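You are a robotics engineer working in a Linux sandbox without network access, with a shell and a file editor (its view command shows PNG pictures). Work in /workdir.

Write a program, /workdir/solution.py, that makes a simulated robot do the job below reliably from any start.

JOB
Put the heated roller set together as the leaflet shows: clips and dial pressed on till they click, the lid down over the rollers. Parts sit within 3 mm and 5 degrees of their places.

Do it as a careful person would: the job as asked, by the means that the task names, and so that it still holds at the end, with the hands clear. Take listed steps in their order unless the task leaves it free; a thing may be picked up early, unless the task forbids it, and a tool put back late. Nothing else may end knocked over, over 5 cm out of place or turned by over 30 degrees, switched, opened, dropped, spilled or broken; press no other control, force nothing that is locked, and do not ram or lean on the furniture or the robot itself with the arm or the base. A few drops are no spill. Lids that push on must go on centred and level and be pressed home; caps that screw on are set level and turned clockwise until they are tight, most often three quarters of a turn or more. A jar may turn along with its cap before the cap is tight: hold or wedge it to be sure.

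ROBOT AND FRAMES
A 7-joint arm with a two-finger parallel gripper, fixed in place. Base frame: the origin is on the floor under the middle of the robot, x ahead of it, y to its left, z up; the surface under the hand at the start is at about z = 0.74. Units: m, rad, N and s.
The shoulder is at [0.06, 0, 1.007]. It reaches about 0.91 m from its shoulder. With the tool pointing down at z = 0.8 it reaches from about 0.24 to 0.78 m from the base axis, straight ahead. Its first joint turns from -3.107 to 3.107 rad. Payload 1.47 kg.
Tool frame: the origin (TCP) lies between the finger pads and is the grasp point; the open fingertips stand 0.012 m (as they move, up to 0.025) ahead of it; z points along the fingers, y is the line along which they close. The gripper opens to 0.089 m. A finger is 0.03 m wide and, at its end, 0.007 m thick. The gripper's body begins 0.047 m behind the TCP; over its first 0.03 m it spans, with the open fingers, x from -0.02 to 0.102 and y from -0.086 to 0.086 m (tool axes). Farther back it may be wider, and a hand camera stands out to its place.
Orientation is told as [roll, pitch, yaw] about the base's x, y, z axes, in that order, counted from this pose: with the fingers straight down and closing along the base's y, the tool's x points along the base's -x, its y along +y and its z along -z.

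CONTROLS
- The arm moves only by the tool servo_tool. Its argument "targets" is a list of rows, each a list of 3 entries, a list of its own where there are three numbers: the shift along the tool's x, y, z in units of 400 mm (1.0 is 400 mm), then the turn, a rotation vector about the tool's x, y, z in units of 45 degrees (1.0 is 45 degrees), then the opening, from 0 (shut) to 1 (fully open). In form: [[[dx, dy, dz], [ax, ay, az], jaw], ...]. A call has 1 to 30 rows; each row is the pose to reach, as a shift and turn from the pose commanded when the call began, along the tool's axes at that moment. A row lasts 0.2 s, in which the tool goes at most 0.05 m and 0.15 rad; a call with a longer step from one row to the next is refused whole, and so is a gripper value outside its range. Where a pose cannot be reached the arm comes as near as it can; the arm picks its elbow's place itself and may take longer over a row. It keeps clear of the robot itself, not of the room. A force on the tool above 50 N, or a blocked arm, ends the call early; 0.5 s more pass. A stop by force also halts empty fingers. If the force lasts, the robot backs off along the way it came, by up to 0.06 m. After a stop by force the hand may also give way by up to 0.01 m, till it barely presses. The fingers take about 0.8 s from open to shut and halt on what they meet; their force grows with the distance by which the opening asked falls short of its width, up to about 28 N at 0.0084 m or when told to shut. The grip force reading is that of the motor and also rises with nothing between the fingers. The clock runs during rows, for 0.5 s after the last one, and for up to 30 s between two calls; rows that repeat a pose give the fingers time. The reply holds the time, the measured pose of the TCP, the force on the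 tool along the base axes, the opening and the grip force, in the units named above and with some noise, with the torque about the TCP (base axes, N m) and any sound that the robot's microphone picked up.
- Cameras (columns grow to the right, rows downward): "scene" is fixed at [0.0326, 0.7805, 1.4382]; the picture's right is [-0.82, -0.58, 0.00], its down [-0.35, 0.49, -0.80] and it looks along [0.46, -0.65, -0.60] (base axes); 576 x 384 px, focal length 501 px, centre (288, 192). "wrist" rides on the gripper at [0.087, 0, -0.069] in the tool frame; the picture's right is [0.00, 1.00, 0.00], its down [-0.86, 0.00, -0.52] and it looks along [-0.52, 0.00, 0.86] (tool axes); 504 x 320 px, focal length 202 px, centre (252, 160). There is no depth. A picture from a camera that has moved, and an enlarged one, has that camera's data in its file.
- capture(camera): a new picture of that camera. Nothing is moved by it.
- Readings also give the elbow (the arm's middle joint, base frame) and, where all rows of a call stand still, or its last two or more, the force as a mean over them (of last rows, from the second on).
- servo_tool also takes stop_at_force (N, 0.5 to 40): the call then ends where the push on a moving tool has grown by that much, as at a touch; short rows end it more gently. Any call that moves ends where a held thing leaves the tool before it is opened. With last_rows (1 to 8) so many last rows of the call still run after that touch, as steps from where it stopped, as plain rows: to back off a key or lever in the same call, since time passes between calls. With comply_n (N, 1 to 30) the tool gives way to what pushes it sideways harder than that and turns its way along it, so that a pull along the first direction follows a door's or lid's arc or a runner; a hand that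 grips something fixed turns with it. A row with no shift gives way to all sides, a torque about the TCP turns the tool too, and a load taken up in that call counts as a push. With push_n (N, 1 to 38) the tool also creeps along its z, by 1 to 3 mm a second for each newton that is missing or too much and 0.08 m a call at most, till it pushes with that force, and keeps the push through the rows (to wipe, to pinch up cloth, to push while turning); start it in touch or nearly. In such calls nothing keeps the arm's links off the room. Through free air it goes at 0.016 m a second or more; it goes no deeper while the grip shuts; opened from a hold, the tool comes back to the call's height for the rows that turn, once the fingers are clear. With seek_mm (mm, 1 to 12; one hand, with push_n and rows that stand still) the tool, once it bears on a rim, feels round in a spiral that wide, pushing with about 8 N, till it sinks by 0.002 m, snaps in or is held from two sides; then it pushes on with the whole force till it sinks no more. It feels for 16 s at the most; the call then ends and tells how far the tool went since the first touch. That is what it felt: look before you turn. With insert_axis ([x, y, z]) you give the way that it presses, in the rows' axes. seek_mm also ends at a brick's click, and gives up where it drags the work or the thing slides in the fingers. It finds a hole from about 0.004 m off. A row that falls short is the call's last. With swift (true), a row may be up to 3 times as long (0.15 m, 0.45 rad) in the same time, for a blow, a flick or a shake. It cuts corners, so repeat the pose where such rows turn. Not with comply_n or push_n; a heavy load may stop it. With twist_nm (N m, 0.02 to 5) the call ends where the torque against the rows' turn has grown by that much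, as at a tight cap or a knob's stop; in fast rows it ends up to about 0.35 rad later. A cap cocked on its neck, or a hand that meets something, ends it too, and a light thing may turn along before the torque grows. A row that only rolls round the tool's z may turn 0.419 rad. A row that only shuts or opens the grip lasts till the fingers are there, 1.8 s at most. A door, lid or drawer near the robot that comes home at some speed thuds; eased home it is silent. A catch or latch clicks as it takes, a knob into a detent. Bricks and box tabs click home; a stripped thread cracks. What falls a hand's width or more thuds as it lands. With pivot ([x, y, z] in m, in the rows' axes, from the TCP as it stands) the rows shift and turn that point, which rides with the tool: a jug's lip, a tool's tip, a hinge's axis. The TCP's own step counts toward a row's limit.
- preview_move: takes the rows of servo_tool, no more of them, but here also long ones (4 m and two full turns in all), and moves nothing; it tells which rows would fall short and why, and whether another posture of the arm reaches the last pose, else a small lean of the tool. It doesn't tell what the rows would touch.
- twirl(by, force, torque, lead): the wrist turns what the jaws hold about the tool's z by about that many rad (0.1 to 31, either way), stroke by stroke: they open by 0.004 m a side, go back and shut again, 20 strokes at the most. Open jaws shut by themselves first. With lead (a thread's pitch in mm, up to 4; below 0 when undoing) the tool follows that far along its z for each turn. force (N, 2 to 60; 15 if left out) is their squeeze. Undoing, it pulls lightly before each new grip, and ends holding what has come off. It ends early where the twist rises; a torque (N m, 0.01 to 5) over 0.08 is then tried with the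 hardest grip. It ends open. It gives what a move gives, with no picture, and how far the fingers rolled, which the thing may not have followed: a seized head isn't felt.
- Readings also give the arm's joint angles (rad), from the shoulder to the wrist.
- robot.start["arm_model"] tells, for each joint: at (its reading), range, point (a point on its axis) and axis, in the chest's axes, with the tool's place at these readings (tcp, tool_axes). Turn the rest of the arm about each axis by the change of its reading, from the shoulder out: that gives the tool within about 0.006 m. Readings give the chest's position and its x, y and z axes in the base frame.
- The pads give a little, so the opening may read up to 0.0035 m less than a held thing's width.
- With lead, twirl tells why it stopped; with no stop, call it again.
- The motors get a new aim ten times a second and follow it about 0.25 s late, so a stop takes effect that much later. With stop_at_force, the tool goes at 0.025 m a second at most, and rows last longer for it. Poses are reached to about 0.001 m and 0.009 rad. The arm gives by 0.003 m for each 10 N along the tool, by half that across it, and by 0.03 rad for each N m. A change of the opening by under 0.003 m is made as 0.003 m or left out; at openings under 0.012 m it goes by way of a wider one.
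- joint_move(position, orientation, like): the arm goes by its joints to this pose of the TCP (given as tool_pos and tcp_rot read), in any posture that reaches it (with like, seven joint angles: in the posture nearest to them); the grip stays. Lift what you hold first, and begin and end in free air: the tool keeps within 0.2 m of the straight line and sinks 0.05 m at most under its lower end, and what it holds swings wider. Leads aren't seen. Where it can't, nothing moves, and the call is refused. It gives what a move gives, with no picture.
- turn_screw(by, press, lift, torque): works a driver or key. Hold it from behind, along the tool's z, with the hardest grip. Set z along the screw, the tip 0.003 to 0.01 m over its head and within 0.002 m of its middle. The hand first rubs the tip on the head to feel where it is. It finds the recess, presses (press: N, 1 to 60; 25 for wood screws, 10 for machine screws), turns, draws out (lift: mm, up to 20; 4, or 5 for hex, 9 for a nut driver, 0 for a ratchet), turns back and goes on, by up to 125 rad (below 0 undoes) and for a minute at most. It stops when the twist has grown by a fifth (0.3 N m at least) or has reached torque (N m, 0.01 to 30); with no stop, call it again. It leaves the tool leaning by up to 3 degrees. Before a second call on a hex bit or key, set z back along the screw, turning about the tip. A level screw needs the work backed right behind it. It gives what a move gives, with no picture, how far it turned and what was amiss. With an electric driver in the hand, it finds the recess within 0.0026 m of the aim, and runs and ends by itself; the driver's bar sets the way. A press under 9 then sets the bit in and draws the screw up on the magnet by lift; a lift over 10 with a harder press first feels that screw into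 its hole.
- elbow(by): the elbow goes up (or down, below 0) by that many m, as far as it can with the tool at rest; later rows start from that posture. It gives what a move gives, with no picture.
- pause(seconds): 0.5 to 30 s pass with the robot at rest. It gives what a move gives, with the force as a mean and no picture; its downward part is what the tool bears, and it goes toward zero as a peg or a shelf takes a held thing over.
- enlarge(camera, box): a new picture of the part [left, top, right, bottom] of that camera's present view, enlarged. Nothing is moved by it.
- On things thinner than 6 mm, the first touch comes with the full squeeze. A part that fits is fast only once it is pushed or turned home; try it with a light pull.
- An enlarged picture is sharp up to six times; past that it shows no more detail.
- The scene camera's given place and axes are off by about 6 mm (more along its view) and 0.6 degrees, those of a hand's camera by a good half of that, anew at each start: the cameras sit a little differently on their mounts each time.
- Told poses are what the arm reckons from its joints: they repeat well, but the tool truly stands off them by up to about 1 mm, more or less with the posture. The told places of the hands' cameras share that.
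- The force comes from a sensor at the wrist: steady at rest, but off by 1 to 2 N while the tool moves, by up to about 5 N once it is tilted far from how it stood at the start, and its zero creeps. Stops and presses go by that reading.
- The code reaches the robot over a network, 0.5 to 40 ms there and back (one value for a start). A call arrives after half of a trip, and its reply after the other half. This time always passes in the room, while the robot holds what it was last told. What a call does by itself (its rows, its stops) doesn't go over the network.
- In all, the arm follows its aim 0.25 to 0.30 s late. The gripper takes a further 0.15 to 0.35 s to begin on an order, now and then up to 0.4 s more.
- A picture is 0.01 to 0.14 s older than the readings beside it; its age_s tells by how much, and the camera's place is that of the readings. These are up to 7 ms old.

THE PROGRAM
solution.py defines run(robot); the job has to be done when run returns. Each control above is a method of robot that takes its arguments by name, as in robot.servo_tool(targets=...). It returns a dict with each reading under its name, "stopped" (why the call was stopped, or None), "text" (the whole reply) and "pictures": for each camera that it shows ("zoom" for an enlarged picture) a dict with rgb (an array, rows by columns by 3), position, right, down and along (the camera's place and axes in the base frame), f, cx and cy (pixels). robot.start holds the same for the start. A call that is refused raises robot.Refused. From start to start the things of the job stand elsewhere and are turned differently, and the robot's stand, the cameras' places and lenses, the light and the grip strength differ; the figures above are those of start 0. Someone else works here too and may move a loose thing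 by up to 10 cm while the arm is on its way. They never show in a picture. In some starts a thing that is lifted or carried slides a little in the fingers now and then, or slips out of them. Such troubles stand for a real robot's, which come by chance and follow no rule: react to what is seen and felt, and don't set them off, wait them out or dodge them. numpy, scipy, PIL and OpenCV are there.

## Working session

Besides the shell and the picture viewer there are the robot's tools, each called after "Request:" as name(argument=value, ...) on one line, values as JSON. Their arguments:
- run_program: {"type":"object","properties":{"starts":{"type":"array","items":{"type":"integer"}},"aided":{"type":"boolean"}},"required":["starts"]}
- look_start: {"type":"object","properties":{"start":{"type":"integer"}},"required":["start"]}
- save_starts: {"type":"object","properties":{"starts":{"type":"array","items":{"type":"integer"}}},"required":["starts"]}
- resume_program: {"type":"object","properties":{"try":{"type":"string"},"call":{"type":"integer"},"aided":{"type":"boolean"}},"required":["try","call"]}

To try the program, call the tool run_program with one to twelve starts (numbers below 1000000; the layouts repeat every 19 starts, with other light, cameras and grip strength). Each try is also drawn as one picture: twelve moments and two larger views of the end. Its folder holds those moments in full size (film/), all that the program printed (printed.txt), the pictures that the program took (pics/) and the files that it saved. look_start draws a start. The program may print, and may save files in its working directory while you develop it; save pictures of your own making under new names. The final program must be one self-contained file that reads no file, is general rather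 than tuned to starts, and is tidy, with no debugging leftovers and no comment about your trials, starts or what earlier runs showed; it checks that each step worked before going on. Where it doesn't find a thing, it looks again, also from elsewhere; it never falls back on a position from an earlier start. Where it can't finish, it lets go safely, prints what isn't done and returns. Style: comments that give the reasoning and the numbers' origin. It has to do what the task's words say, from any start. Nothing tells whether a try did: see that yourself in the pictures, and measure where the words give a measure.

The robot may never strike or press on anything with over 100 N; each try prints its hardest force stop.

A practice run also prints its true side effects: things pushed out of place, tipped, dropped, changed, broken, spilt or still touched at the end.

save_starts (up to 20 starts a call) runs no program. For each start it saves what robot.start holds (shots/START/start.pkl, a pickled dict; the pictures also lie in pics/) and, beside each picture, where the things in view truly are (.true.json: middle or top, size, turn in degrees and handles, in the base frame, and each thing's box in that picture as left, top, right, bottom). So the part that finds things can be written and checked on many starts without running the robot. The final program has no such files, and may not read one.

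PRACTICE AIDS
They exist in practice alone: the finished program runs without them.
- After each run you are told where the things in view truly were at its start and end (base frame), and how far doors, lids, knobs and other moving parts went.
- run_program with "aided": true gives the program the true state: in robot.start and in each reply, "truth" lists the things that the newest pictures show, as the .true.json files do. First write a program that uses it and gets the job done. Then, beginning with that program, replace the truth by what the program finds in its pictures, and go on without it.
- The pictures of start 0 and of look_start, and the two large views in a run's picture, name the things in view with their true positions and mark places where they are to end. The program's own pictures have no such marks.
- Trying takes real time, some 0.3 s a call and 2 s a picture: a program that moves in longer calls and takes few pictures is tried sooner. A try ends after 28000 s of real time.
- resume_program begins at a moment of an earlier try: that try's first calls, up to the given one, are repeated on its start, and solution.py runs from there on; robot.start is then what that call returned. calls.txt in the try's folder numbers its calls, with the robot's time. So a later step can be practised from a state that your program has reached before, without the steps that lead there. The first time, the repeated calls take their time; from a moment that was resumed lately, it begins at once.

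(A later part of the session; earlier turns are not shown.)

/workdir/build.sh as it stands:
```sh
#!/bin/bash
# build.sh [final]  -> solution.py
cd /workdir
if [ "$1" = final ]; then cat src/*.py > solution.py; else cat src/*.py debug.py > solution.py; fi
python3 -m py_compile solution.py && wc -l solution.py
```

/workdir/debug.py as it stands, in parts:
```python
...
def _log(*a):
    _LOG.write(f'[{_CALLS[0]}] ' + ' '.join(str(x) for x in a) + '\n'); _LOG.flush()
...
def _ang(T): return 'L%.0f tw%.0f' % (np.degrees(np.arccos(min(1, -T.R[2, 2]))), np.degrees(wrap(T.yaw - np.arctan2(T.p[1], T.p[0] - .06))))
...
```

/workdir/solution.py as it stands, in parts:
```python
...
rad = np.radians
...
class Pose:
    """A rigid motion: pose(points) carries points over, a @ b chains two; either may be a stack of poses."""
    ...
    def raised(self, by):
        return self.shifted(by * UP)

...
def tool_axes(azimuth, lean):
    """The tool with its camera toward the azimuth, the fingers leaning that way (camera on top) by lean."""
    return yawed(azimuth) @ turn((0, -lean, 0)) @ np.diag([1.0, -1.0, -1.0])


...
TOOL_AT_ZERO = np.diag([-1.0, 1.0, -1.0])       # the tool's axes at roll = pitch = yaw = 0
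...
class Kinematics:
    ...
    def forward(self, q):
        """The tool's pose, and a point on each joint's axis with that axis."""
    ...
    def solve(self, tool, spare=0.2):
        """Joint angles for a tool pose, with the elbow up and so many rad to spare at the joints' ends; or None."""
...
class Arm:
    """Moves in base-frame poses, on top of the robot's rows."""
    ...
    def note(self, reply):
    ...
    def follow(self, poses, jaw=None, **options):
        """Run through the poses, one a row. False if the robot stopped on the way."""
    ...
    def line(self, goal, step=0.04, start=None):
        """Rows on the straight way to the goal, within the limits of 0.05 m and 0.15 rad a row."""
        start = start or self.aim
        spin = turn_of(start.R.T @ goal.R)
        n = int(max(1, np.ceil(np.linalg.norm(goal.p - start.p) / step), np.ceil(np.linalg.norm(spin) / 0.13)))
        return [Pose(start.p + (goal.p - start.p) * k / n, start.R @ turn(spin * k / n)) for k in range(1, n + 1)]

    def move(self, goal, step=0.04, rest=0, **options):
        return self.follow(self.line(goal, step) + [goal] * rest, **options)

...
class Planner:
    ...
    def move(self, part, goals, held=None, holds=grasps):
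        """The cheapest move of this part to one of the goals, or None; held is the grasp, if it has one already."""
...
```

```bash
cd /workdir && ./build.sh && cat >> solution.py <<'E'

_fo = Arm.follow
def _fo2(self, poses, jaw=None, **o):
    if _CALLS[0] > 24: raise SystemExit
    r = _fo(self, poses, jaw, **o)
    _log('   follow', len(poses), poses[-1].p, _ang(poses[-1]), '->', self.pose.p, _ang(self.pose), 'q', self.q.round(2), 'plan', self.kin.solve(poses[-1]), 'elbow', _LAST[0]['elbow'], 'T', _LAST[0]['wrist_torque'])
    if self.stopped and not o: self.robot.capture(camera='scene'); self.robot.capture(camera='wrist')
    return r
Arm.follow = _fo2
E
echo /workdir/runs/034_start92/m0503.pkl > resume.txt
```

```text
2352 solution.py
```

Request:
resume_program(try="034_start92", call=840, aided=true)

```text
start 92: the program ran to its end; ended at 1273 s after 25 calls; force stops 1, the hardest at 51 N; side effects: hr large clip3 is still touched; picture: runs/036_start92/film.png
truly, at the start (base frame, m): roller warmer middle [0.664, -0.044, 0.786], turned -95.0 degrees; large roller middle [0.565, 0.367, 0.778], turned -39.0 degrees; large roller middle [0.411, 0.079, 0.77], turned -34.0 degrees; large roller middle [0.636, 0.253, 0.778], turned -93.0 degrees; small roller middle [0.478, 0.297, 0.77], turned -174.0 degrees; small roller middle [0.44, 0.162, 0.77], turned 148.0 degrees; small roller middle [0.642, 0.313, 0.778], turned 15.0 degrees; small roller middle [0.815, 0.027, 0.77], turned 117.0 degrees; warmer lid middle [0.751, 0.248, 0.799], turned -93.0 degrees; large roller clip middle [0.509, -0.307, 0.757], turned 100.0 degrees; large roller clip middle [0.592, -0.35, 0.765], turned -62.0 degrees; large roller clip middle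 [0.717, -0.437, 0.765], turned -12.0 degrees; small roller clip middle [0.388, -0.308, 0.753], turned 143.0 degrees; small roller clip middle [0.708, -0.247, 0.761], turned 46.0 degrees; small roller clip middle [0.681, -0.368, 0.761], turned -53.0 degrees; small roller clip middle [0.646, -0.302, 0.761], turned -76.0 degrees
truly, at the end (base frame, m): roller warmer middle [0.663, -0.044, 0.786], turned -94.0 degrees; large roller middle [0.714, -0.127, 0.816], turned -79.0 degrees; large roller middle [0.725, 0.03, 0.816], turned -54.0 degrees; large roller middle [0.719, -0.049, 0.816], turned -114.0 degrees; small roller middle [0.649, -0.073, 0.816], turned 138.0 degrees; small roller middle [0.653, -0.015, 0.816], turned 129.0 degrees; small roller middle [0.661, 0.042, 0.862], turned 3.0 degrees; small roller middle [0.644, -0.13, 0.816], turned -87.0 degrees; warmer lid middle [0.751, 0.248, 0.799], turned -93.0 degrees; large roller clip middle [0.475, -0.097, 0.762], turned 134.0 degrees; large roller clip middle [0.489, -0.32, 0.757], turned -89.0 degrees; large roller clip middle [0.43, 0.256, 0.877], turned -1.0 degrees; small roller clip middle [0.647, -0.13, 0.812], turned -92.0 degrees; small roller clip middle [0.643, -0.252, 0.761], turned -144.0 degrees; small roller clip middle [0.656, -0.015, 0.812], turned -93.0 degrees; small roller clip middle [0.651, -0.073, 0.812], turned -95.0 degrees
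Looking again: the arm falls short of the pose.
ork
    self.free_hand()
    ~~~~~~~~~~~~~~^^
  File "solution.py", line 2009, in free_hand
    self.divert()
    ~~~~~~~~~~~^^
  File "solution.py", line 1986, in divert
    arm.travel(arm.hover(move.goal.pose @ move.grasp.tool))
    ~~~~~~~~~~^^^^^^^^^^^^^^^^^^^^^^^^^^^^^^^^^^^^^^^^^^^^^
  File "solution.py", line 326, in travel
    if not self.follow(rows[1:] + self.line(goal, 0.03, rows[-1])):
           ~~~~~~~~~~~^^^^^^^^^^^^^^^^^^^^^^^^^^^^^^^^^^^^^^^^^^^^
  File "solution.py", line 2356, in _fo2
    if _CALLS[0] > 24: raise SystemExit
                       ^^^^^^^^^^^^^^^^
SystemExit
```

```bash
cd /workdir && cut -c1-330 runs/036_start92/log.txt | head -40; ls runs/036_start92/pics | tail
```

```text
[0] MOVE large clip [ 0.452  -0.212   0.7535] st0 cost 2.0 m0.004 L50 tw74 w0.042 -> table [0.428  0.256  0.7844] up-1 L40 tw53 1s
[1]    follow 1 [ 0.4478 -0.2077  0.8949] L31 tw-17 -> [ 0.4476 -0.2063  0.8946] L31 tw-17 q [ 1.72  0.38 -2.04  2.7   0.6   0.16 -0.05] plan [-0.5753 -0.2073  0.0418  2.6876 -0.6648  0.1761  0.8797] elbow [0.0929, 0.0931, 1.2881] T [-0.15, -0.14, -0.01]
[2]    follow 27 [ 0.4471 -0.2169  0.8933] L50 tw74 -> [ 0.4472 -0.2159  0.8927] L50 tw74 q [ 1.74 -0.13 -2.6   2.3   0.96  1.08 -2.28] plan [-0.8895  0.1124  0.0075  2.292   1.0019  1.1298 -2.3084] elbow [0.0998, -0.076, 1.2921] T [-0.03, -0.12, -0.09]
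[3]    follow 2 [ 0.4471 -0.2169  0.9533] L50 tw74 -> [ 0.4469 -0.2153  0.9523] L50 tw74 q [ 1.67  0.01 -2.57  2.26  0.95  1.22 -2.18] plan [-0.9029 -0.0016  0.0056  2.2526  0.9422  1.226  -2.1785] elbow [0.0929, -0.038, 1.2999] T [-0.02, -0.11, -0.1]
[5]    follow 2 [ 0.4471 -0.2169  0.8933] L50 tw74 -> [ 0.4471 -0.2167  0.8929] L50 tw74 q [ 1.65 -0.14 -2.52  2.3   0.94  1.07 -2.27] plan [-0.8895  0.1124  0.0075  2.292   1.0019  1.1298 -2.3084] elbow [0.0972, -0.0789, 1.2919] T [-0.01, -0.08, -0.06]
[7]   look large clip q0.84 [-1.1 -0.5 -0.1]mm [-0.   0.   0.1]deg [ 0.4509 -0.2125  0.7534]
[8]    follow 7 [ 0.446  -0.2175  0.8079] L50 tw74 -> [ 0.4462 -0.2175  0.8082] L50 tw74 q [ 1.7  -0.38 -2.54  2.31  0.94  0.86 -2.41] plan [-0.8791  0.32    0.0141  2.2879  1.1041  1.018  -2.5027] elbow [0.1089, -0.1429, 1.264] T [0.01, -0.08, -0.07]
[10]    follow 11 [ 0.446  -0.2175  0.7697] L50 tw74 -> [ 0.4462 -0.218   0.7694] L50 tw74 q [ 1.74 -0.49 -2.57  2.29  0.95  0.78 -2.47] plan [-0.8785  0.4262  0.0211  2.2639  1.1538  0.9767 -2.5877] elbow [0.1171, -0.1712, 1.2439] T [0.01, -0.1, -0.06]
[10]   feel 6 free=True off [ 0.2 -0.5 -0.3] F [-0.3  0.8 -0.7] o0.0560 click=False
[11]    follow 1 [ 0.446  -0.2175  0.7697] L50 tw74 -> [ 0.4462 -0.218   0.7694] L50 tw74 q [ 1.74 -0.49 -2.57  2.29  0.95  0.78 -2.47] plan [-0.8785  0.4262  0.0211  2.2639  1.1538  0.9767 -2.5877] elbow [0.1171, -0.1712, 1.2439] T [-0.01, -0.06, -0.06]
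[12]    follow 2 [ 0.446  -0.2175  0.8046] L50 tw74 -> [ 0.4459 -0.2179  0.8047] L50 tw74 q [ 1.72 -0.38 -2.56  2.31  0.95  0.86 -2.42] plan [-0.8788  0.329   0.0146  2.2863  1.1085  1.0142 -2.5103] elbow [0.111, -0.144, 1.2629] T [-0.01, -0.08, -0.08]
[13]    follow 28 [0.428  0.272  0.8046] L40 tw53 -> [0.4282 0.2716 0.8041] L40 tw54 q [ 3.06 -1.38 -1.64  1.66 -1.39  2.18  0.  ] plan [ 0.8544  0.585  -0.003   1.7663 -0.4454  1.3723 -0.4972] elbow [0.3518, 0.0289, 1.0589] T [-0.23, -0.07, 0.07]
[14]    follow 4 [0.428  0.272  0.9546] L40 tw53 -> [0.4283 0.2698 0.8988] L39 tw53 q [ 3.06 -1.16 -1.6   1.61 -1.21  2.22 -0.06] plan [ 0.8707  0.3834 -0.0011  1.6284 -0.4307  1.6868 -0.6268] elbow [0.3332, 0.029, 1.122] T [-0.24, -0.1, 0.08]
[15]   REFUSED joint_move it found no way there; nothing moved
[16]   STOPPED stopped in row 4: the force on the tool passed its limit at 51 N (the readings are from after the stop); the commanded pose is now the measured one [-3.2, 0.1, 4.8]
[16]    follow 4 [0.428  0.272  0.8046] L40 tw53 -> [0.4298 0.2716 0.7681] L41 tw53 q [ 3.07 -1.47 -1.66  1.65 -1.47  2.18  0.01] plan [ 0.8544  0.585  -0.003   1.7663 -0.4454  1.3723 -0.4972] elbow [0.355, 0.0331, 1.0311] T [-0.26, -0.04, 0.06]
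[20]    follow 2 [0.428  0.272  0.8046] L40 tw53 -> [0.4284 0.2716 0.804 ] L40 tw53 q [ 3.06 -1.46 -1.58  1.67 -1.46  2.25  0.01] plan [ 0.8544  0.585  -0.003   1.7663 -0.4454  1.3723 -0.4972] elbow [0.355, 0.0282, 1.039] T [-0.24, -0.1, 0.08]
[22]   hand large clip q0.98 [-1.  -1.6  1.2]mm [ 0.6 -0.2 -0.1]deg [0.4276 0.2539 0.7981]
[23]    follow 3 [0.429  0.2736 0.7841] L41 tw54 -> [0.4288 0.2709 0.8001] L40 tw54 q [ 3.06 -1.51 -1.55  1.66 -1.5   2.29  0.01] plan [ 0.8562  0.6369 -0.0038  1.7489 -0.4514  1.3512 -0.4844] elbow [0.3561, 0.0278, 1.0272] T [-0.24, -0.1, 0.1]
[24] PRINT Looking again: the arm falls short of the pose.
[25]    follow 4 [0.4287 0.2708 0.8945] L40 tw54 -> [0.4294 0.2694 0.8826] L40 tw53 q [ 3.06 -1.2  -1.61  1.62 -1.24  2.22 -0.05] plan [ 0.8598  0.4466 -0.0011  1.7084 -0.4305  1.5558 -0.5779] elbow [0.3371, 0.03, 1.1101] T [-0.27, -0.1, 0.08]
[25] Traceback (most recent call last):
  File "solution.py", line 2350, in run
    try: _run(Spy())
         ~~~~^^^^^^^
  File "solution.py", line 2159, in run
    job.work()
    ~~~~~~~~^^
  File "solution.py", line 2318, in _w2
    try: _w(self)
         ~~^^^^^^
  File "solution.py", line 2131, in work
    self.free_hand()
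    ~~~~~~~~~~~~~~^^
  File "solution.py", line 2009, in free_hand
    self.divert()
    ~~~~~~~~~~~^^
  File "solution.py", line 1986, in divert
    arm.travel(arm.hover(move.goal.pose @ move.grasp.tool))
    ~~~~~~~~~~^^^^^^^^^^^^^^^^^^^^^^^^^^^^^^^^^^^^^^^^^^^^^
903_zoom.json
903_zoom.png
913_scene.json
913_scene.png
914_wrist.json
914_wrist.png
918_zoom.json
918_zoom.png
```

View /workdir/runs/036_start92/film.png

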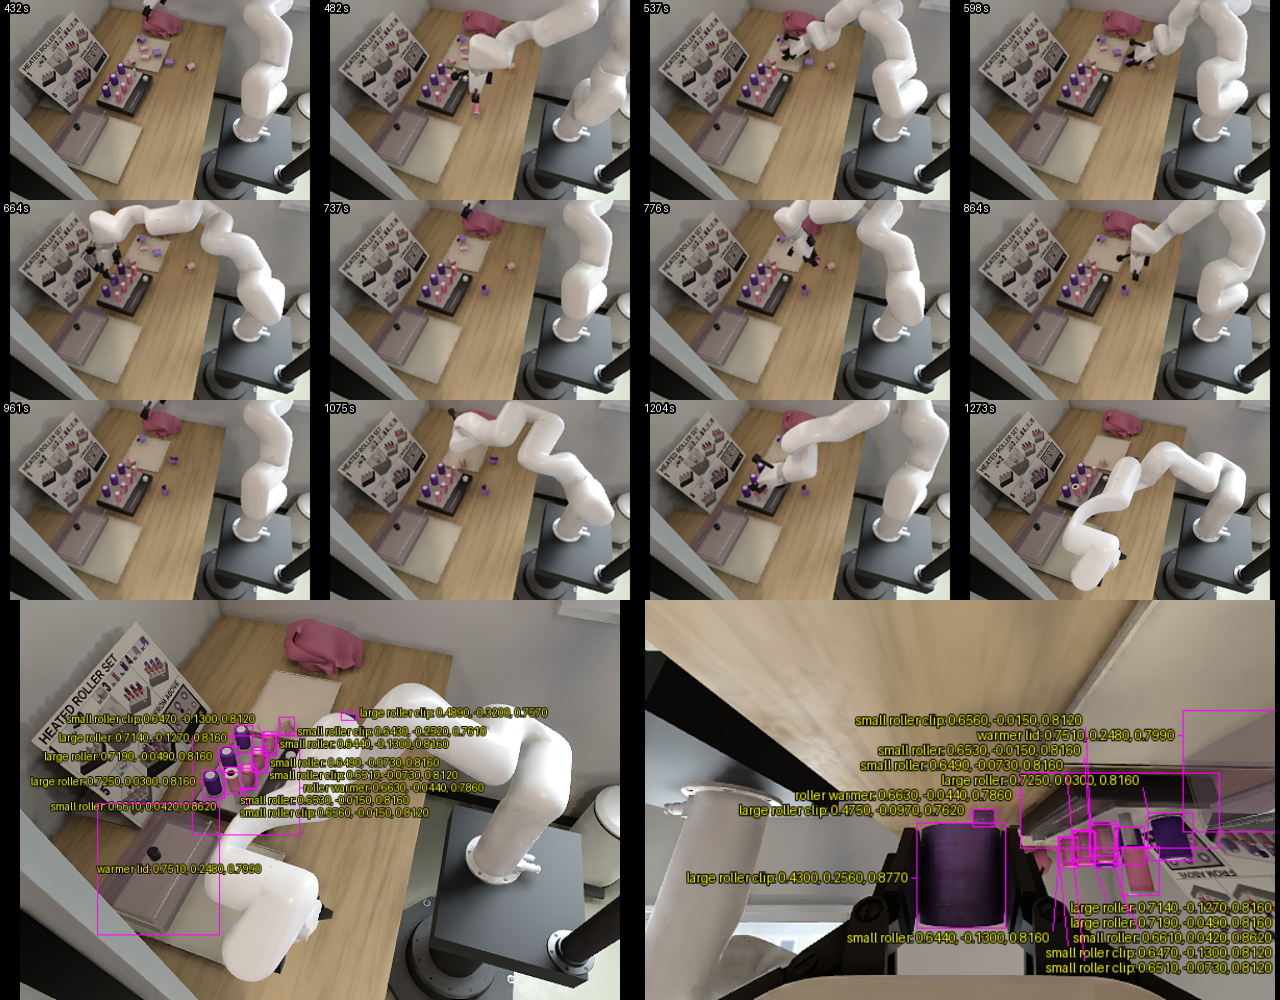

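```bash
cd /workdir; cat > exp_elbow.py <<'E'

def run(robot):
    np.set_printoptions(precision=2, suppress=True, linewidth=200)
    arm = Arm(robot); kin = arm.kin; log = open('log.txt', 'w')
    def P(x, y, lean, tw, z=0.89):
        return Pose((x, y, z), tool_axes(np.arctan2(y, x - 0.06) + rad(tw), rad(lean)))
    def W(*a): log.write(' '.join(map(str, a)) + '\n'); log.flush()
    def jm(goal, q, tag):
        angles = Rotation.from_matrix(goal.R @ TOOL_AT_ZERO).as_euler("xyz")
        try:
            t0 = robot.pause(seconds=0.5)['t']
            r = robot.joint_move(position=goal.p.tolist(), orientation=angles.tolist(), like=list(map(float, q))); arm.note(r); arm.aim = goal
            W('   ', tag, 'like', q, '->', arm.q, 'dt %.1f' % (r['t'] - t0), arm.stopped)
        except robot.Refused as e: W('   ', tag, 'like', q, 'REFUSED', e)
    def drift():
        A, B = P(.71, -.437, 30, 22), P(.448, -.208, 31, -17, 0.835)
        jm(P(.6, 0, 0, 0, 1.0), kin.solve(P(.6, 0, 0, 0, 1.0)), 'home')
        jm(A, kin.solve(A), 'to A')
        q = kin.solve(B); n = int(np.ceil(max(np.linalg.norm(B.p - arm.aim.p) / 0.03, np.abs(q - arm.q).max() / 0.1, 2)))
        rows = [arm.aim]
        for k in range(1, n): rows += arm.line(kin.forward(arm.q + (q - arm.q) * k / n)[0], 0.048, rows[-1])
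        arm.follow(rows[1:] + arm.line(B, 0.03, rows[-1]))
        W('drifted', arm.q, 'plan', q); H = B.raised(0.06); arm.move(H); W('high', arm.q, 'plan', kin.solve(H))
        return H
    H = drift(); jm(H, kin.solve(H), 'direct')
    for k in range(5):
        q = kin.solve(H); d = q - arm.q; jm(H, arm.q + d * min(1, 0.7 / np.abs(d).max()), 'step')
    H = drift(); G = H.raised(0.08); jm(G, kin.solve(G), 'higher')
    H = drift(); G = P(.55, -.2, 20, -17); jm(G, kin.solve(G), 'outward')
    H = drift(); r = robot.elbow(by=0.3); arm.note(r); W('elbow', arm.q); jm(H, kin.solve(H), 'after elbow')
    H = drift(); G = P(.447, -.217, 50, 74); arm.move(G); W('moved', arm.q); jm(G, kin.solve(G), 'direct2')
    for k in range(5):
        q = kin.solve(G); d = q - arm.q; jm(G, arm.q + d * min(1, 0.7 / np.abs(d).max()), 'step')
E
cat src/*.py exp_elbow.py > solution.py
```

```text
(no output)
```

Request:
run_program(starts=[92], aided=true)

```text
start 92: the program ran to its end; ended at 113 s after 62 calls; force stops 0; side effects: none; picture: runs/037_start92/film.png
truly, at the start (base frame, m): roller warmer middle [0.664, -0.044, 0.786], turned -95.0 degrees; large roller middle [0.565, 0.367, 0.778], turned -39.0 degrees; large roller middle [0.411, 0.079, 0.77], turned -34.0 degrees; large roller middle [0.636, 0.253, 0.778], turned -93.0 degrees; small roller middle [0.478, 0.297, 0.77], turned -174.0 degrees; small roller middle [0.44, 0.162, 0.77], turned 148.0 degrees; small roller middle [0.642, 0.313, 0.778], turned 15.0 degrees; small roller middle [0.815, 0.027, 0.77], turned 117.0 degrees; warmer lid middle [0.751, 0.248, 0.799], turned -93.0 degrees; large roller clip middle [0.509, -0.307, 0.757], turned 100.0 degrees; large roller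 clip middle [0.592, -0.35, 0.765], turned -62.0 degrees; large roller clip middle [0.717, -0.437, 0.765], turned -12.0 degrees; small roller clip middle [0.388, -0.308, 0.753], turned 143.0 degrees; small roller clip middle [0.708, -0.247, 0.761], turned 46.0 degrees; small roller clip middle [0.681, -0.368, 0.761], turned -53.0 degrees; small roller clip middle [0.646, -0.302, 0.761], turned -76.0 degrees
truly, at the end (base frame, m): roller warmer middle [0.664, -0.044, 0.786], turned -95.0 degrees; large roller middle [0.565, 0.367, 0.778], turned -39.0 degrees; large roller middle [0.411, 0.079, 0.77], turned -34.0 degrees; large roller middle [0.636, 0.253, 0.778], turned -93.0 degrees; small roller middle [0.478, 0.297, 0.77], turned -174.0 degrees; small roller middle [0.44, 0.162, 0.77], turned 148.0 degrees; small roller middle [0.642, 0.313, 0.778], turned 15.0 degrees; small roller middle [0.815, 0.027, 0.77], turned 117.0 degrees; warmer lid middle [0.751, 0.248, 0.799], turned -93.0 degrees; large roller clip middle [0.509, -0.307, 0.757], turned 100.0 degrees; large roller clip middle [0.592, -0.35, 0.765], turned -62.0 degrees; large roller clip middle [0.717, -0.437, 0.765], turned -12.0 degrees; small roller clip middle [0.388, -0.308, 0.753], turned 143.0 degrees; small roller clip middle [0.708, -0.247, 0.761], turned 46.0 degrees; small roller clip middle [0.681, -0.368, 0.761], turned -53.0 degrees; small roller clip middle [0.646, -0.302, 0.761], turned -76.0 degrees
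```

```bash
cd /workdir && cut -c1-200 runs/037_start92/log.txt
```

```text
    home like [-0.    0.22 -0.    1.68 -0.    1.25 -0.  ] -> [-0.05  0.22  0.06  1.67 -0.01  1.25  0.01] dt 3.7 None
    to A like [-0.64  0.89  0.02  1.12  0.32  0.67 -0.63] -> [-0.64  0.89  0.02  1.12  0.32  0.68 -0.64] dt 1.5 None
drifted [ 1.15  0.22 -1.6   2.75 -0.19 -0.11  0.59] plan [-0.66  0.01  0.05  2.58 -1.44  0.09  1.59]
high [ 1.95  0.29 -2.37  2.73 -0.01  0.12  0.41] plan [-0.58 -0.21  0.04  2.68 -0.72  0.19  0.94]
    direct like [-0.58 -0.21  0.04  2.68 -0.72  0.19  0.94] -> [-0.57 -0.21  0.03  2.68 -0.73  0.18  0.94] dt 3.6 None
    step like [-0.58 -0.21  0.04  2.68 -0.72  0.19  0.94] -> [-0.57 -0.21  0.03  2.68 -0.72  0.18  0.94] dt 0.7 None
    step like [-0.58 -0.21  0.04  2.68 -0.72  0.19  0.94] -> [-0.57 -0.21  0.03  2.68 -0.72  0.18  0.94] dt 0.7 None
    step like [-0.58 -0.21  0.04  2.68 -0.72  0.19  0.94] -> [-0.57 -0.21  0.03  2.68 -0.72  0.18  0.94] dt 0.8 None
    step like [-0.58 -0.21  0.04  2.68 -0.72  0.19  0.94] -> [-0.57 -0.21  0.03  2.68 -0.72  0.18  0.94] dt 0.7 None
    step like [-0.58 -0.21  0.04  2.68 -0.72  0.19  0.94] -> [-0.57 -0.21  0.03  2.68 -0.72  0.18  0.94] dt 0.7 None
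    home like [-0.    0.22 -0.    1.68 -0.    1.25 -0.  ] -> [-0.06  0.22  0.06  1.68 -0.01  1.25  0.01] dt 2.7 None
    to A like [-0.64  0.89  0.02  1.12  0.32  0.67 -0.63] -> [-0.63  0.89  0.01  1.13  0.32  0.66 -0.63] dt 2.3 None
drifted [ 1.14  0.22 -1.58  2.75 -0.17 -0.11  0.58] plan [-0.66  0.01  0.05  2.58 -1.44  0.09  1.59]
high [ 1.94  0.29 -2.35  2.72  0.01  0.12  0.39] plan [-0.58 -0.21  0.04  2.68 -0.72  0.19  0.94]
    higher like [-0.47 -0.4   0.01  2.61 -0.39  0.44  0.64] -> [-0.47 -0.4   0.01  2.61 -0.39  0.44  0.64] dt 3.6 None
    home like [-0.    0.22 -0.    1.68 -0.    1.25 -0.  ] -> [-0.01  0.21  0.01  1.68 -0.01  1.25  0.01] dt 2.6 None
    to A like [-0.64  0.89  0.02  1.12  0.32  0.67 -0.63] -> [-0.65  0.89  0.03  1.12  0.3   0.67 -0.62] dt 2.3 None
drifted [ 1.14  0.23 -1.6   2.74 -0.25 -0.11  0.64] plan [-0.66  0.01  0.05  2.58 -1.44  0.09  1.59]
high [ 1.97  0.28 -2.4   2.73 -0.07  0.12  0.46] plan [-0.58 -0.21  0.04  2.68 -0.72  0.19  0.94]
    outward like [-0.37  0.11 -0.    2.26 -0.25  0.44  0.52] -> [-0.35  0.11 -0.02  2.26 -0.25  0.45  0.52] dt 4.2 None
    home like [-0.    0.22 -0.    1.68 -0.    1.25 -0.  ] -> [-0.02  0.22  0.02  1.68 -0.01  1.24  0.  ] dt 1.6 None
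    to A like [-0.64  0.89  0.02  1.12  0.32  0.67 -0.63] -> [-0.65  0.89  0.03  1.12  0.31  0.68 -0.63] dt 1.5 None
drifted [ 1.14  0.22 -1.6   2.75 -0.22 -0.11  0.62] plan [-0.66  0.01  0.05  2.58 -1.44  0.09  1.59]
high [ 1.96  0.28 -2.38  2.73 -0.04  0.11  0.44] plan [-0.58 -0.21  0.04  2.68 -0.72  0.19  0.94]
elbow [ 2.33  0.22 -2.85  2.7  -0.57  0.16  0.83]
    after elbow like [-0.58 -0.21  0.04  2.68 -0.72  0.19  0.94] -> [-0.57 -0.21  0.04  2.68 -0.72  0.19  0.94] dt 4.1 None
    home like [-0.    0.22 -0.    1.68 -0.    1.25 -0.  ] -> [ 0.    0.22 -0.    1.68  0.    1.25  0.  ] dt 2.7 None
    to A like [-0.64  0.89  0.02  1.12  0.32  0.67 -0.63] -> [-0.65  0.9   0.04  1.11  0.3   0.68 -0.62] dt 1.5 None
drifted [ 1.15  0.22 -1.6   2.75 -0.23 -0.11  0.62] plan [-0.66  0.01  0.05  2.58 -1.44  0.09  1.59]
high [ 1.96  0.28 -2.39  2.72 -0.05  0.12  0.44] plan [-0.58 -0.21  0.04  2.68 -0.72  0.19  0.94]
moved [ 1.89 -0.13 -2.76  2.3   0.97  1.09 -2.29]
    direct2 like [-0.89  0.12  0.01  2.3   1.01  1.12 -2.31] -> [-0.89  0.12  0.01  2.3   1.    1.12 -2.31] dt 3.9 None
    step like [-0.89  0.12  0.01  2.3   1.01  1.12 -2.31] -> [-0.88  0.12  0.01  2.3   1.    1.12 -2.31] dt 0.7 None
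    step like [-0.89  0.12  0.01  2.3   1.01  1.12 -2.31] -> [-0.88  0.12  0.01  2.3   1.    1.12 -2.31] dt 0.7 None
    step like [-0.89  0.12  0.01  2.3   1.01  1.12 -2.31] -> [-0.88  0.12  0.01  2.3   1.    1.12 -2.31] dt 0.8 None
    step like [-0.89  0.12  0.01  2.3   1.01  1.12 -2.31] -> [-0.88  0.12  0.01  2.3   1.    1.12 -2.31] dt 0.7 None
    step like [-0.89  0.12  0.01  2.3   1.01  1.12 -2.31] -> [-0.88  0.12  0.01  2.3   1.    1.12 -2.31] dt 0.7 None
```

```bash
cd /workdir && python3 - <<'E'
s=open('exp_elbow.py').read()
i=s.index("    H = drift(); jm(H, kin.solve(H), 'direct')")
s=s[:i]+'''
    for own in (0, 1):
        B = P(.448, -.208, 31, -17, 0.835)
        H = drift(); H = B.raised(0.12); arm.move(H); jm(H, kin.solve(H if own else B), 'held case own=%d' % own)
        H = drift(); G = P(.447, -.217, 50, 74, 0.893); arm.move(G); H = G.raised(0.06); arm.move(H); W('moved', arm.q); jm(H, kin.solve(H if own else G), 'empty case own=%d' % own)
        for k in range(3):
            q = kin.solve(H); d = q - arm.q
            if np.abs(d).max() > 0.3: jm(H, arm.q + d * min(1, 0.9 / np.abs(d).max()), 'step')
'''
open('exp_elbow.py','w').write(s)
E
cat src/*.py exp_elbow.py > solution.py
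```

```text
(no output)
```

Request:
run_program(starts=[92], aided=true)

```text
start 92: the program ran to its end; ended at 99 s after 50 calls; force stops 0; side effects: none; picture: runs/038_start92/film.png
truly, at the start (base frame, m): roller warmer middle [0.664, -0.044, 0.786], turned -95.0 degrees; large roller middle [0.565, 0.367, 0.778], turned -39.0 degrees; large roller middle [0.411, 0.079, 0.77], turned -34.0 degrees; large roller middle [0.636, 0.253, 0.778], turned -93.0 degrees; small roller middle [0.478, 0.297, 0.77], turned -174.0 degrees; small roller middle [0.44, 0.162, 0.77], turned 148.0 degrees; small roller middle [0.642, 0.313, 0.778], turned 15.0 degrees; small roller middle [0.815, 0.027, 0.77], turned 117.0 degrees; warmer lid middle [0.751, 0.248, 0.799], turned -93.0 degrees; large roller clip middle [0.509, -0.307, 0.757], turned 100.0 degrees; large roller clip middle [0.592, -0.35, 0.765], turned -62.0 degrees; large roller clip middle [0.717, -0.437, 0.765], turned -12.0 degrees; small roller clip middle [0.388, -0.308, 0.753], turned 143.0 degrees; small roller clip middle [0.708, -0.247, 0.761], turned 46.0 degrees; small roller clip middle [0.681, -0.368, 0.761], turned -53.0 degrees; small roller clip middle [0.646, -0.302, 0.761], turned -76.0 degrees
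truly, at the end (base frame, m): roller warmer middle [0.664, -0.044, 0.786], turned -95.0 degrees; large roller middle [0.565, 0.367, 0.778], turned -39.0 degrees; large roller middle [0.411, 0.079, 0.77], turned -34.0 degrees; large roller middle [0.636, 0.253, 0.778], turned -93.0 degrees; small roller middle [0.478, 0.297, 0.77], turned -174.0 degrees; small roller middle [0.44, 0.162, 0.77], turned 148.0 degrees; small roller middle [0.642, 0.313, 0.778], turned 15.0 degrees; small roller middle [0.815, 0.027, 0.77], turned 117.0 degrees; warmer lid middle [0.751, 0.248, 0.799], turned -93.0 degrees; large roller clip middle [0.509, -0.307, 0.757], turned 100.0 degrees; large roller clip middle [0.592, -0.35, 0.765], turned -62.0 degrees; large roller clip middle [0.717, -0.437, 0.765], turned -12.0 degrees; small roller clip middle [0.388, -0.308, 0.753], turned 143.0 degrees; small roller clip middle [0.708, -0.247, 0.761], turned 46.0 degrees; small roller clip middle [0.681, -0.368, 0.761], turned -53.0 degrees; small roller clip middle [0.646, -0.302, 0.761], turned -76.0 degrees
```

```bash
cd /workdir && grep -v "home\|to A\|^drifted\|^high" runs/038_start92/log.txt | cut -c1-200
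```

```text
    held case own=0 like [-0.66  0.01  0.05  2.58 -1.44  0.09  1.59] -> [ 0.01 -0.4  -0.48  2.6  -0.79  0.48  0.94] dt 4.0 None
moved [ 1.89  0.01 -2.79  2.26  0.95  1.22 -2.18]
    empty case own=0 like [-0.89  0.11  0.01  2.3   1.01  1.13 -2.31] -> [ 1.89  0.01 -2.78  2.26  0.95  1.22 -2.18] dt 3.9 None
    step like [ 0.98  0.   -1.88  2.26  0.95  1.22 -2.18] -> [ 1.57  0.01 -2.47  2.26  0.95  1.23 -2.18] dt 1.8 None
    step like [ 0.67  0.   -1.57  2.26  0.95  1.22 -2.18] -> [ 0.69  0.08 -1.61  2.25  1.    1.28 -2.21] dt 1.8 None
    step like [-0.2   0.04 -0.71  2.25  0.97  1.25 -2.19] -> [ 0.09 -0.   -0.98  2.25  0.94  1.22 -2.17] dt 1.7 None
    held case own=1 like [-0.48 -0.36  0.01  2.64 -0.44  0.38  0.69] -> [-0.48 -0.36  0.01  2.64 -0.43  0.38  0.69] dt 4.3 None
moved [ 1.83  0.01 -2.73  2.26  0.95  1.22 -2.17]
    empty case own=1 like [-0.9  -0.    0.01  2.26  0.94  1.22 -2.18] -> [ 1.83  0.01 -2.73  2.26  0.95  1.22 -2.18] dt 3.7 None
    step like [ 0.93  0.   -1.83  2.26  0.95  1.22 -2.18] -> [ 1.13  0.01 -2.02  2.25  0.95  1.23 -2.18] dt 1.8 None
    step like [ 0.23  0.   -1.12  2.26  0.95  1.22 -2.18] -> [ 1.16  0.01 -2.06  2.25  0.95  1.23 -2.18] dt 2.0 None
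    step like [ 0.26  0.   -1.16  2.26  0.95  1.23 -2.18] -> [ 1.38  0.   -2.27  2.25  0.95  1.23 -2.18] dt 1.8 None
```

```bash
cd /workdir && cat src/60_scene.py
```

```text
# ---------------------------------------------------------------- what stands where

# Places of the camera (x, y) 0.4 m over the table, and the tool's lean. With the fingers all but shut, the middle
# and the sides together show most of the table twice; the rest is for things that those do not find.
MIDDLE = [(0.46, 0, 30), (0.68, 0, 25)]
SIDES = [(0.68, 0.32, 25), (0.46, 0.32, 30), (0.46, -0.32, 30), (0.68, -0.32, 25)]
ELSEWHERE = [(0.58, -0.42, 30), (0.74, -0.16, 32), (0.74, 0.16, 32), (0.58, 0.42, 30),
             (0.40, 0.16, 15), (0.40, -0.16, 15)]
COLOURS = {"pink": (SMALL_CLIP, SMALL_ROLLER), "purple": (LARGE_CLIP, LARGE_ROLLER)}


class Scene:
    """The table as last seen, kept up to date as parts are moved."""

    def __init__(self, arm, eye):
        self.arm, self.eye = arm, eye
        self.filled = []                        # seats that have their parts
        self.loose = []
        self.warmer = self.white = self.ground = None
        self.lid_place = None                   # where the lid stood at first
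        self.calibrated = False
        self.barred = []                        # places for the camera that the arm did not get to
        self.far = 0                            # the greatest x at which a thing stood at first

    def assembly(self):
        return Warmer([Thing(seat.kind, seat.pose) for seat in self.filled if seat.kind is not LID])

    def seated(self):
        return [Thing(seat.kind, self.warmer @ seat.pose) for seat in self.filled]

    def on_warmer(self, part):
        """Whether the part's middle, or any of the lid's rim, is over the warmer."""
        points = part.pose(LID.feet[1][:, :3]) if part.kind is LID else part.middle
        return box_distance(self.warmer.local(points) * (1, 1, 0), *BODY).min() <= 0

    def stock(self):
        """By name, how many more parts are known, seated or loose, than the set has."""
        count = collections.Counter(part.kind.name for part in self.loose + self.seated())
        count.subtract(seat.kind.name for step in STEPS for seat in step)
        return count

    def missing(self):
        return -self.stock()

    def surplus(self):
        return +self.stock()

    def add(self, part):
        self.loose.append(part)
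        self.arm.headroom = max(self.arm.headroom, part.corners()[:, 2].max() + 0.015 - self.arm.table)

    def floor(self, points):
        """The height at which a part would rest."""
        level = self.warmer.local(points) * (1, 1, 0)
        return np.select([box_distance(level, *box) <= 0 for box in (PLATE_BOX, BODY)],
                         [self.arm.table + PLATE, self.arm.table + DECK], self.ground.floor(points))

    def view_from(self, x, y, height, lean=30):
        """A picture with the camera at this place over the table and the fingers all but shut."""
        R = tool_axes(0, rad(lean))
        self.arm.travel(self.arm.kin.drawn_in(Pose((x, y, self.arm.table + height) - R @ CAMERA.p, R)), jaw=0.014)
        return self.eye.doubled()

    def locate_warmer(self):
        """Measure it as a whole, which gives its yaw best: pressing parts on may have shifted it."""
        view = self.view_from(*self.warmer.p[:2] - (0.03, 0), 0.3)
        seen = fit(Thing(self.assembly(), self.warmer), [view], (0.004, 0.004, 0.0005, 1e-4, 1e-4, 0.03),
                   (0.005, 0.003, 0.002, 0.001))
        if seen.quality < 0.45:
            raise Trouble("the warmer is not where it was")
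        self.warmer = seen.pose

    def look_from(self, places):
        """Walls may stand at the table's ends: the camera keeps 0.17 m from those, as far as they have been seen."""
        right, left = self.ground.ends if self.ground else (-0.4, 0.4)
        views = []
        for x, y, lean in [place for place in places if place not in self.barred]:
            self.barred.append((x, y, lean))
            views.append(self.view_from(x, np.clip(y, right + 0.17, left - 0.17), 0.4, lean))
            self.barred.pop()
        return views

    def survey(self):
        """Look over the whole table; if something is missing, onto the rollers and from further places too."""
        views, before = self.look_from(MIDDLE), self.loose
        if self.ground is None and (warmer := find_warmer(views, self.arm.table, BARE_WARMER, None)):
            self.ground = Ground(views, plate_white(views, warmer.pose), self.arm.table)
        for places in (SIDES, ELSEWHERE):
            views += self.look_from(places)
            warmer = find_warmer(views, self.arm.table, self.assembly(), self.warmer)
            if warmer is None:
                continue
            if not self.calibrated:
                warmer = self.calibrate(warmer)
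                for view in views:
                    view.remount(self.eye.mount)
            self.warmer = warmer.pose
            self.take_stock(views)
            self.search_posts()
            if not self.missing():
                break
        if warmer is None:
            raise Trouble("the warmer is not to be seen")
        for part, old in itertools.product(self.loose, before):     # what is known of a clip's ends stays known
            same = old.kind.name == part.kind.name and np.linalg.norm(old.middle - part.middle) < 0.006
            if same and old.kind is not part.kind:
                ways = [part.pose @ twin for twin in part.kind.twins]
                part.pose = max(ways, key=lambda pose: pose.R[:, 2] @ old.pose.R[:, 2])
                part.kind = old.kind

    def calibrate(self, warmer):
        """The camera sits a little off its told place: measure that on the dots, and the table's height with it."""
        sightings = []
        for tool in dot_poses(self.arm, warmer):
            self.arm.travel(tool)
            view = self.eye.close(cube(warmer.pose(SPINDLE), (0.038, 0.038, 0)))
            sightings.append((view, find_dots(view, warmer)))
        good = [sighting for sighting in sightings if sighting[1]]
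        if len(good) < 5 or not sightings[-1][1]:
            raise Trouble("the warmer's dots are not where they were")
        mount, pose, miss = calibrate(good, warmer)
        if miss > 0.0035:                       # the arm's own error explains up to some 2 mm
            raise Trouble("the warmer did not keep still")
        self.eye.mount, self.arm.table, self.calibrated = mount, pose.p[2], True
        return Thing(warmer.kind, pose)

    def take_stock(self, views):
        self.white = plate_white(views, self.warmer)
        self.ground = Ground(views, self.white, self.arm.table)
        self.loose = []
        wanted, floors = self.missing(), self.arm.table + np.array([0, BOARD, DECK])
        lid = find_lid(views, floors[1:]) if LID.name in wanted else None
        if list(wanted) == [LID.name] and (lid is None or lid.quality < 0.5):       # it may have been carried by now
            lid = find_propped_lid(views, self.warmer) or lid
        for part in filter(None, [lid, DIAL.name in wanted and find_dial(views, self.white, floors)]):
            self.add(part)
        self.lid_place = self.lid_place or (lid and lid.pose)
        warmer = Thing(BARE_WARMER, self.warmer)
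        for colour, kinds in COLOURS.items():
            search = PartSearch(views, self.white, colour, warmer, self.loose + self.seated(), self.floor)
            for part in search.run(kinds):
                self.add(part)
            for kind in kinds:
                for part in search.run([kind], self.missing()[kind.name]) if kind.name in self.missing() else ():
                    self.add(part)
            self.ground.add_heap(search.rest())
        things = self.loose + [warmer]
        self.far = self.far or max(thing.corners()[:, 0].max() for thing in things)
        area = (self.ground.front + 0.02, self.ground.ends[0] + 0.02), (self.far + 0.04, self.ground.ends[1] - 0.02)
        if DIAL.name in self.missing() and (dial := find_fallen_dial(views, self.white, things, self.floor, area)):
            self.add(dial)

    def look_down_on(self, seat):
        """A close view from straight over a seat, between the open fingers."""
        pose = self.warmer @ seat.pose
        R = tool_axes(np.arctan2(pose.p[1], pose.p[0]), LOOK_DOWN)
        self.arm.travel(self.arm.hover(Pose(pose.p - R @ (CAMERA @ self.eye.mount).p, R)), jaw=FULL_OPENING)
        return self.eye.close(cube(pose((0, 0, seat.kind.height)), (0.03, 0.03, 0)))

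    def inspect_post(self, seat):
        """Look down on a clip's seat. Returns the clip that is on the roller there, if any; what is not there
        no longer counts as seated."""
        under = ROLLER_SEATS[CLIP_SEATS.index(seat)]
        view, angle = self.look_down_on(seat), None
        if roller := find_roller(view, self.white, Thing(under.kind, self.warmer @ under.pose)):
            clip = Thing(seat.kind, roller.pose.raised(FLANGE))
            angle = find_gap(view, self.white, clip)
        self.filled = [s for s in self.filled if (s is not under or roller) and (s is not seat or angle is not None)]
        return None if angle is None else Thing(seat.kind, clip.pose @ Pose(R=yawed(angle)))

    def search_posts(self):
        """A clip that sits loosely on a roller hardly shows from afar, nor does a roller that is gone."""
        for under, seat in zip(ROLLER_SEATS, CLIP_SEATS):
            if under in self.filled and any(seat.kind.name[:5] in name for name in self.missing() + self.surplus()):
                clip = self.inspect_post(seat)
                if clip and seat not in self.filled:
                    self.loose = [p for p in self.loose if np.linalg.norm(p.middle - clip.middle) > 0.012] + [clip]

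    def clearance(self, points, spare):
        """How near the points come to what must not be touched, and to loose things. The part that is being
        handled, and a roller under it, stand at the point spare and do not count."""
        x, y, z = points.T
        # The leaflet stands 0.03 m or more behind all else and leans back by 30 degrees; walls may stand at the
        # table's ends. A floor can be neared more closely than things, as its height is known best.
        leaflet = max(self.far, spare[0]) + 0.025 + 0.5 * (z - self.arm.table)
        fixed = min((leaflet - x).min(), y.min() - self.ground.ends[0], self.ground.ends[1] - y.max(),
                    (z - self.ground.top(points)).min() + 0.003)
        low = points[z < self.arm.table + self.arm.headroom]

        def nearest(things):
            gaps = [0.01]
            for thing in things:
                middle = thing.middle
                if np.hypot(*(middle - spare)[:2]) > 0.008:
                    near = low[np.hypot(low[:, 0] - middle[0], low[:, 1] - middle[1]) < thing.kind.extent + 0.01]
                    gaps += [thing.distance(near).min()] if len(near) else []
            return min(gaps)

        on_warmer = self.warmer.local(low)
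        on_warmer = on_warmer[np.hypot(on_warmer[:, 0], on_warmer[:, 1]) < 0.19]
        return (min(fixed, BARE_WARMER.distance(on_warmer).min(initial=1), nearest(self.seated())),
                min(nearest(self.loose), self.ground.heap_distance(points).min()))

    def relief(self):
        """The height over each point at which a part is carried: 0.02 m over all that stands within 0.04 m of it.
        The lower it is carried, the less far it tumbles if it slips."""
        ground = self.ground
        leaflet = self.arm.table + np.clip(2 * (ground.grid[..., 0] - self.far - 0.025), 0.015, 0.1)
        tops = np.max([ground.tops, ground.heap_tops, leaflet], 0)
        warmer = Thing(BARE_WARMER, self.warmer)
        for thing in self.loose + [warmer]:
            corners, mask = thing.corners(), np.zeros(tops.shape, np.uint8)
            fill(mask, np.transpose(ground.cells(corners))[:, ::-1], 1)
            tops = np.maximum(tops, mask * (self.arm.table + PLATE + 0.060 if thing is warmer else corners[:, 2].max()))
        tops = cv2.dilate(tops, cv2.getStructuringElement(cv2.MORPH_ELLIPSE, (21, 21))) + 0.02
        return lambda points: tops[ground.cells(points)]

    def free_spots(self):
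        """Roomy places on the bare table, near the robot, where a part can be stood to take it anew."""
        grid = self.ground.grid
        room = depth_in(np.pad(self.ground.bare, 1))[1:-1, 1:-1] * Ground.STEP
        for thing in self.loose + [Thing(BARE_WARMER, self.warmer)]:
            room = np.minimum(room, thing.distance(grid + 0.015 * UP))
        reach = np.hypot(grid[..., 0], grid[..., 1])            # at 0.5 m the hand can lean both ways
        awkward = 0.3 * (np.abs(reach - 0.5) + self.ground.exposure(grid)) + 0.1 * np.abs(grid[..., 1] + 0.1)
        handy = np.where(room > 0.045, np.minimum(room, 0.09) - awkward, -np.inf)
        return [spot for score, spot in peaks(handy, grid, 0.12, 3) if np.isfinite(score)]
```

```bash
cd /workdir && grep -n "^def \|^class \|    def " src/50_find.py; sed -n '/^def find_parts/,/^def /p' src/50_find.py | head -90
```

```text
8:def peaks(score, grid, apart, count):
17:def find_warmer(views, table, kind, last_seen):
44:def plate_white(views, warmer):
50:def find_dots(view, warmer):
71:def dot_poses(arm, warmer, count=7):
98:def calibrate(sightings, warmer):
100:    def unpack(x):
103:    def misses(x):
109:    def weighed(x):
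118:class Ground:
123:    def __init__(self, views, white, table):
140:    def board(self, yellow, half):
155:    def cells(self, points):
159:    def floor(self, points):
162:    def top(self, points):
165:    def exposure(self, points):
169:    def add_heap(self, tops):
174:    def heap_distance(self, points):
179:def lid_guesses(views, area, floor, turns):
185:    def edginess(lid):
202:def fit_lid(pose, views, sway):
206:def find_lid(views, floors):
215:def find_propped_lid(views, warmer):
231:def point_dial(dial, views):
248:def find_dial(views, white, floors):
270:def find_fallen_dial(views, white, known, floor, area):
294:def find_roller(view, white, roller):
302:def find_gap(view, white, clip):
306:    def band(image, angles, radii):
325:def attitudes(kind, step, rolls=range(0, 360, 30), tilts=(90,)):
339:def rocks(part):
344:def leeway(part, shift, swing):
355:class PartSearch:
360:    def __init__(self, views, white, colour, warmer, known, floor):
379:    def explain(self, thing):
386:    def matter(self, height):
393:    def agreement(self, thing, layer):
398:    def guesses(self, spot, layer, kinds, anyhow):
424:    def part_at(self, spot, layer, kinds, anyhow):
442:    def run(self, kinds, anyhow=0):
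464:    def rest(self):
```

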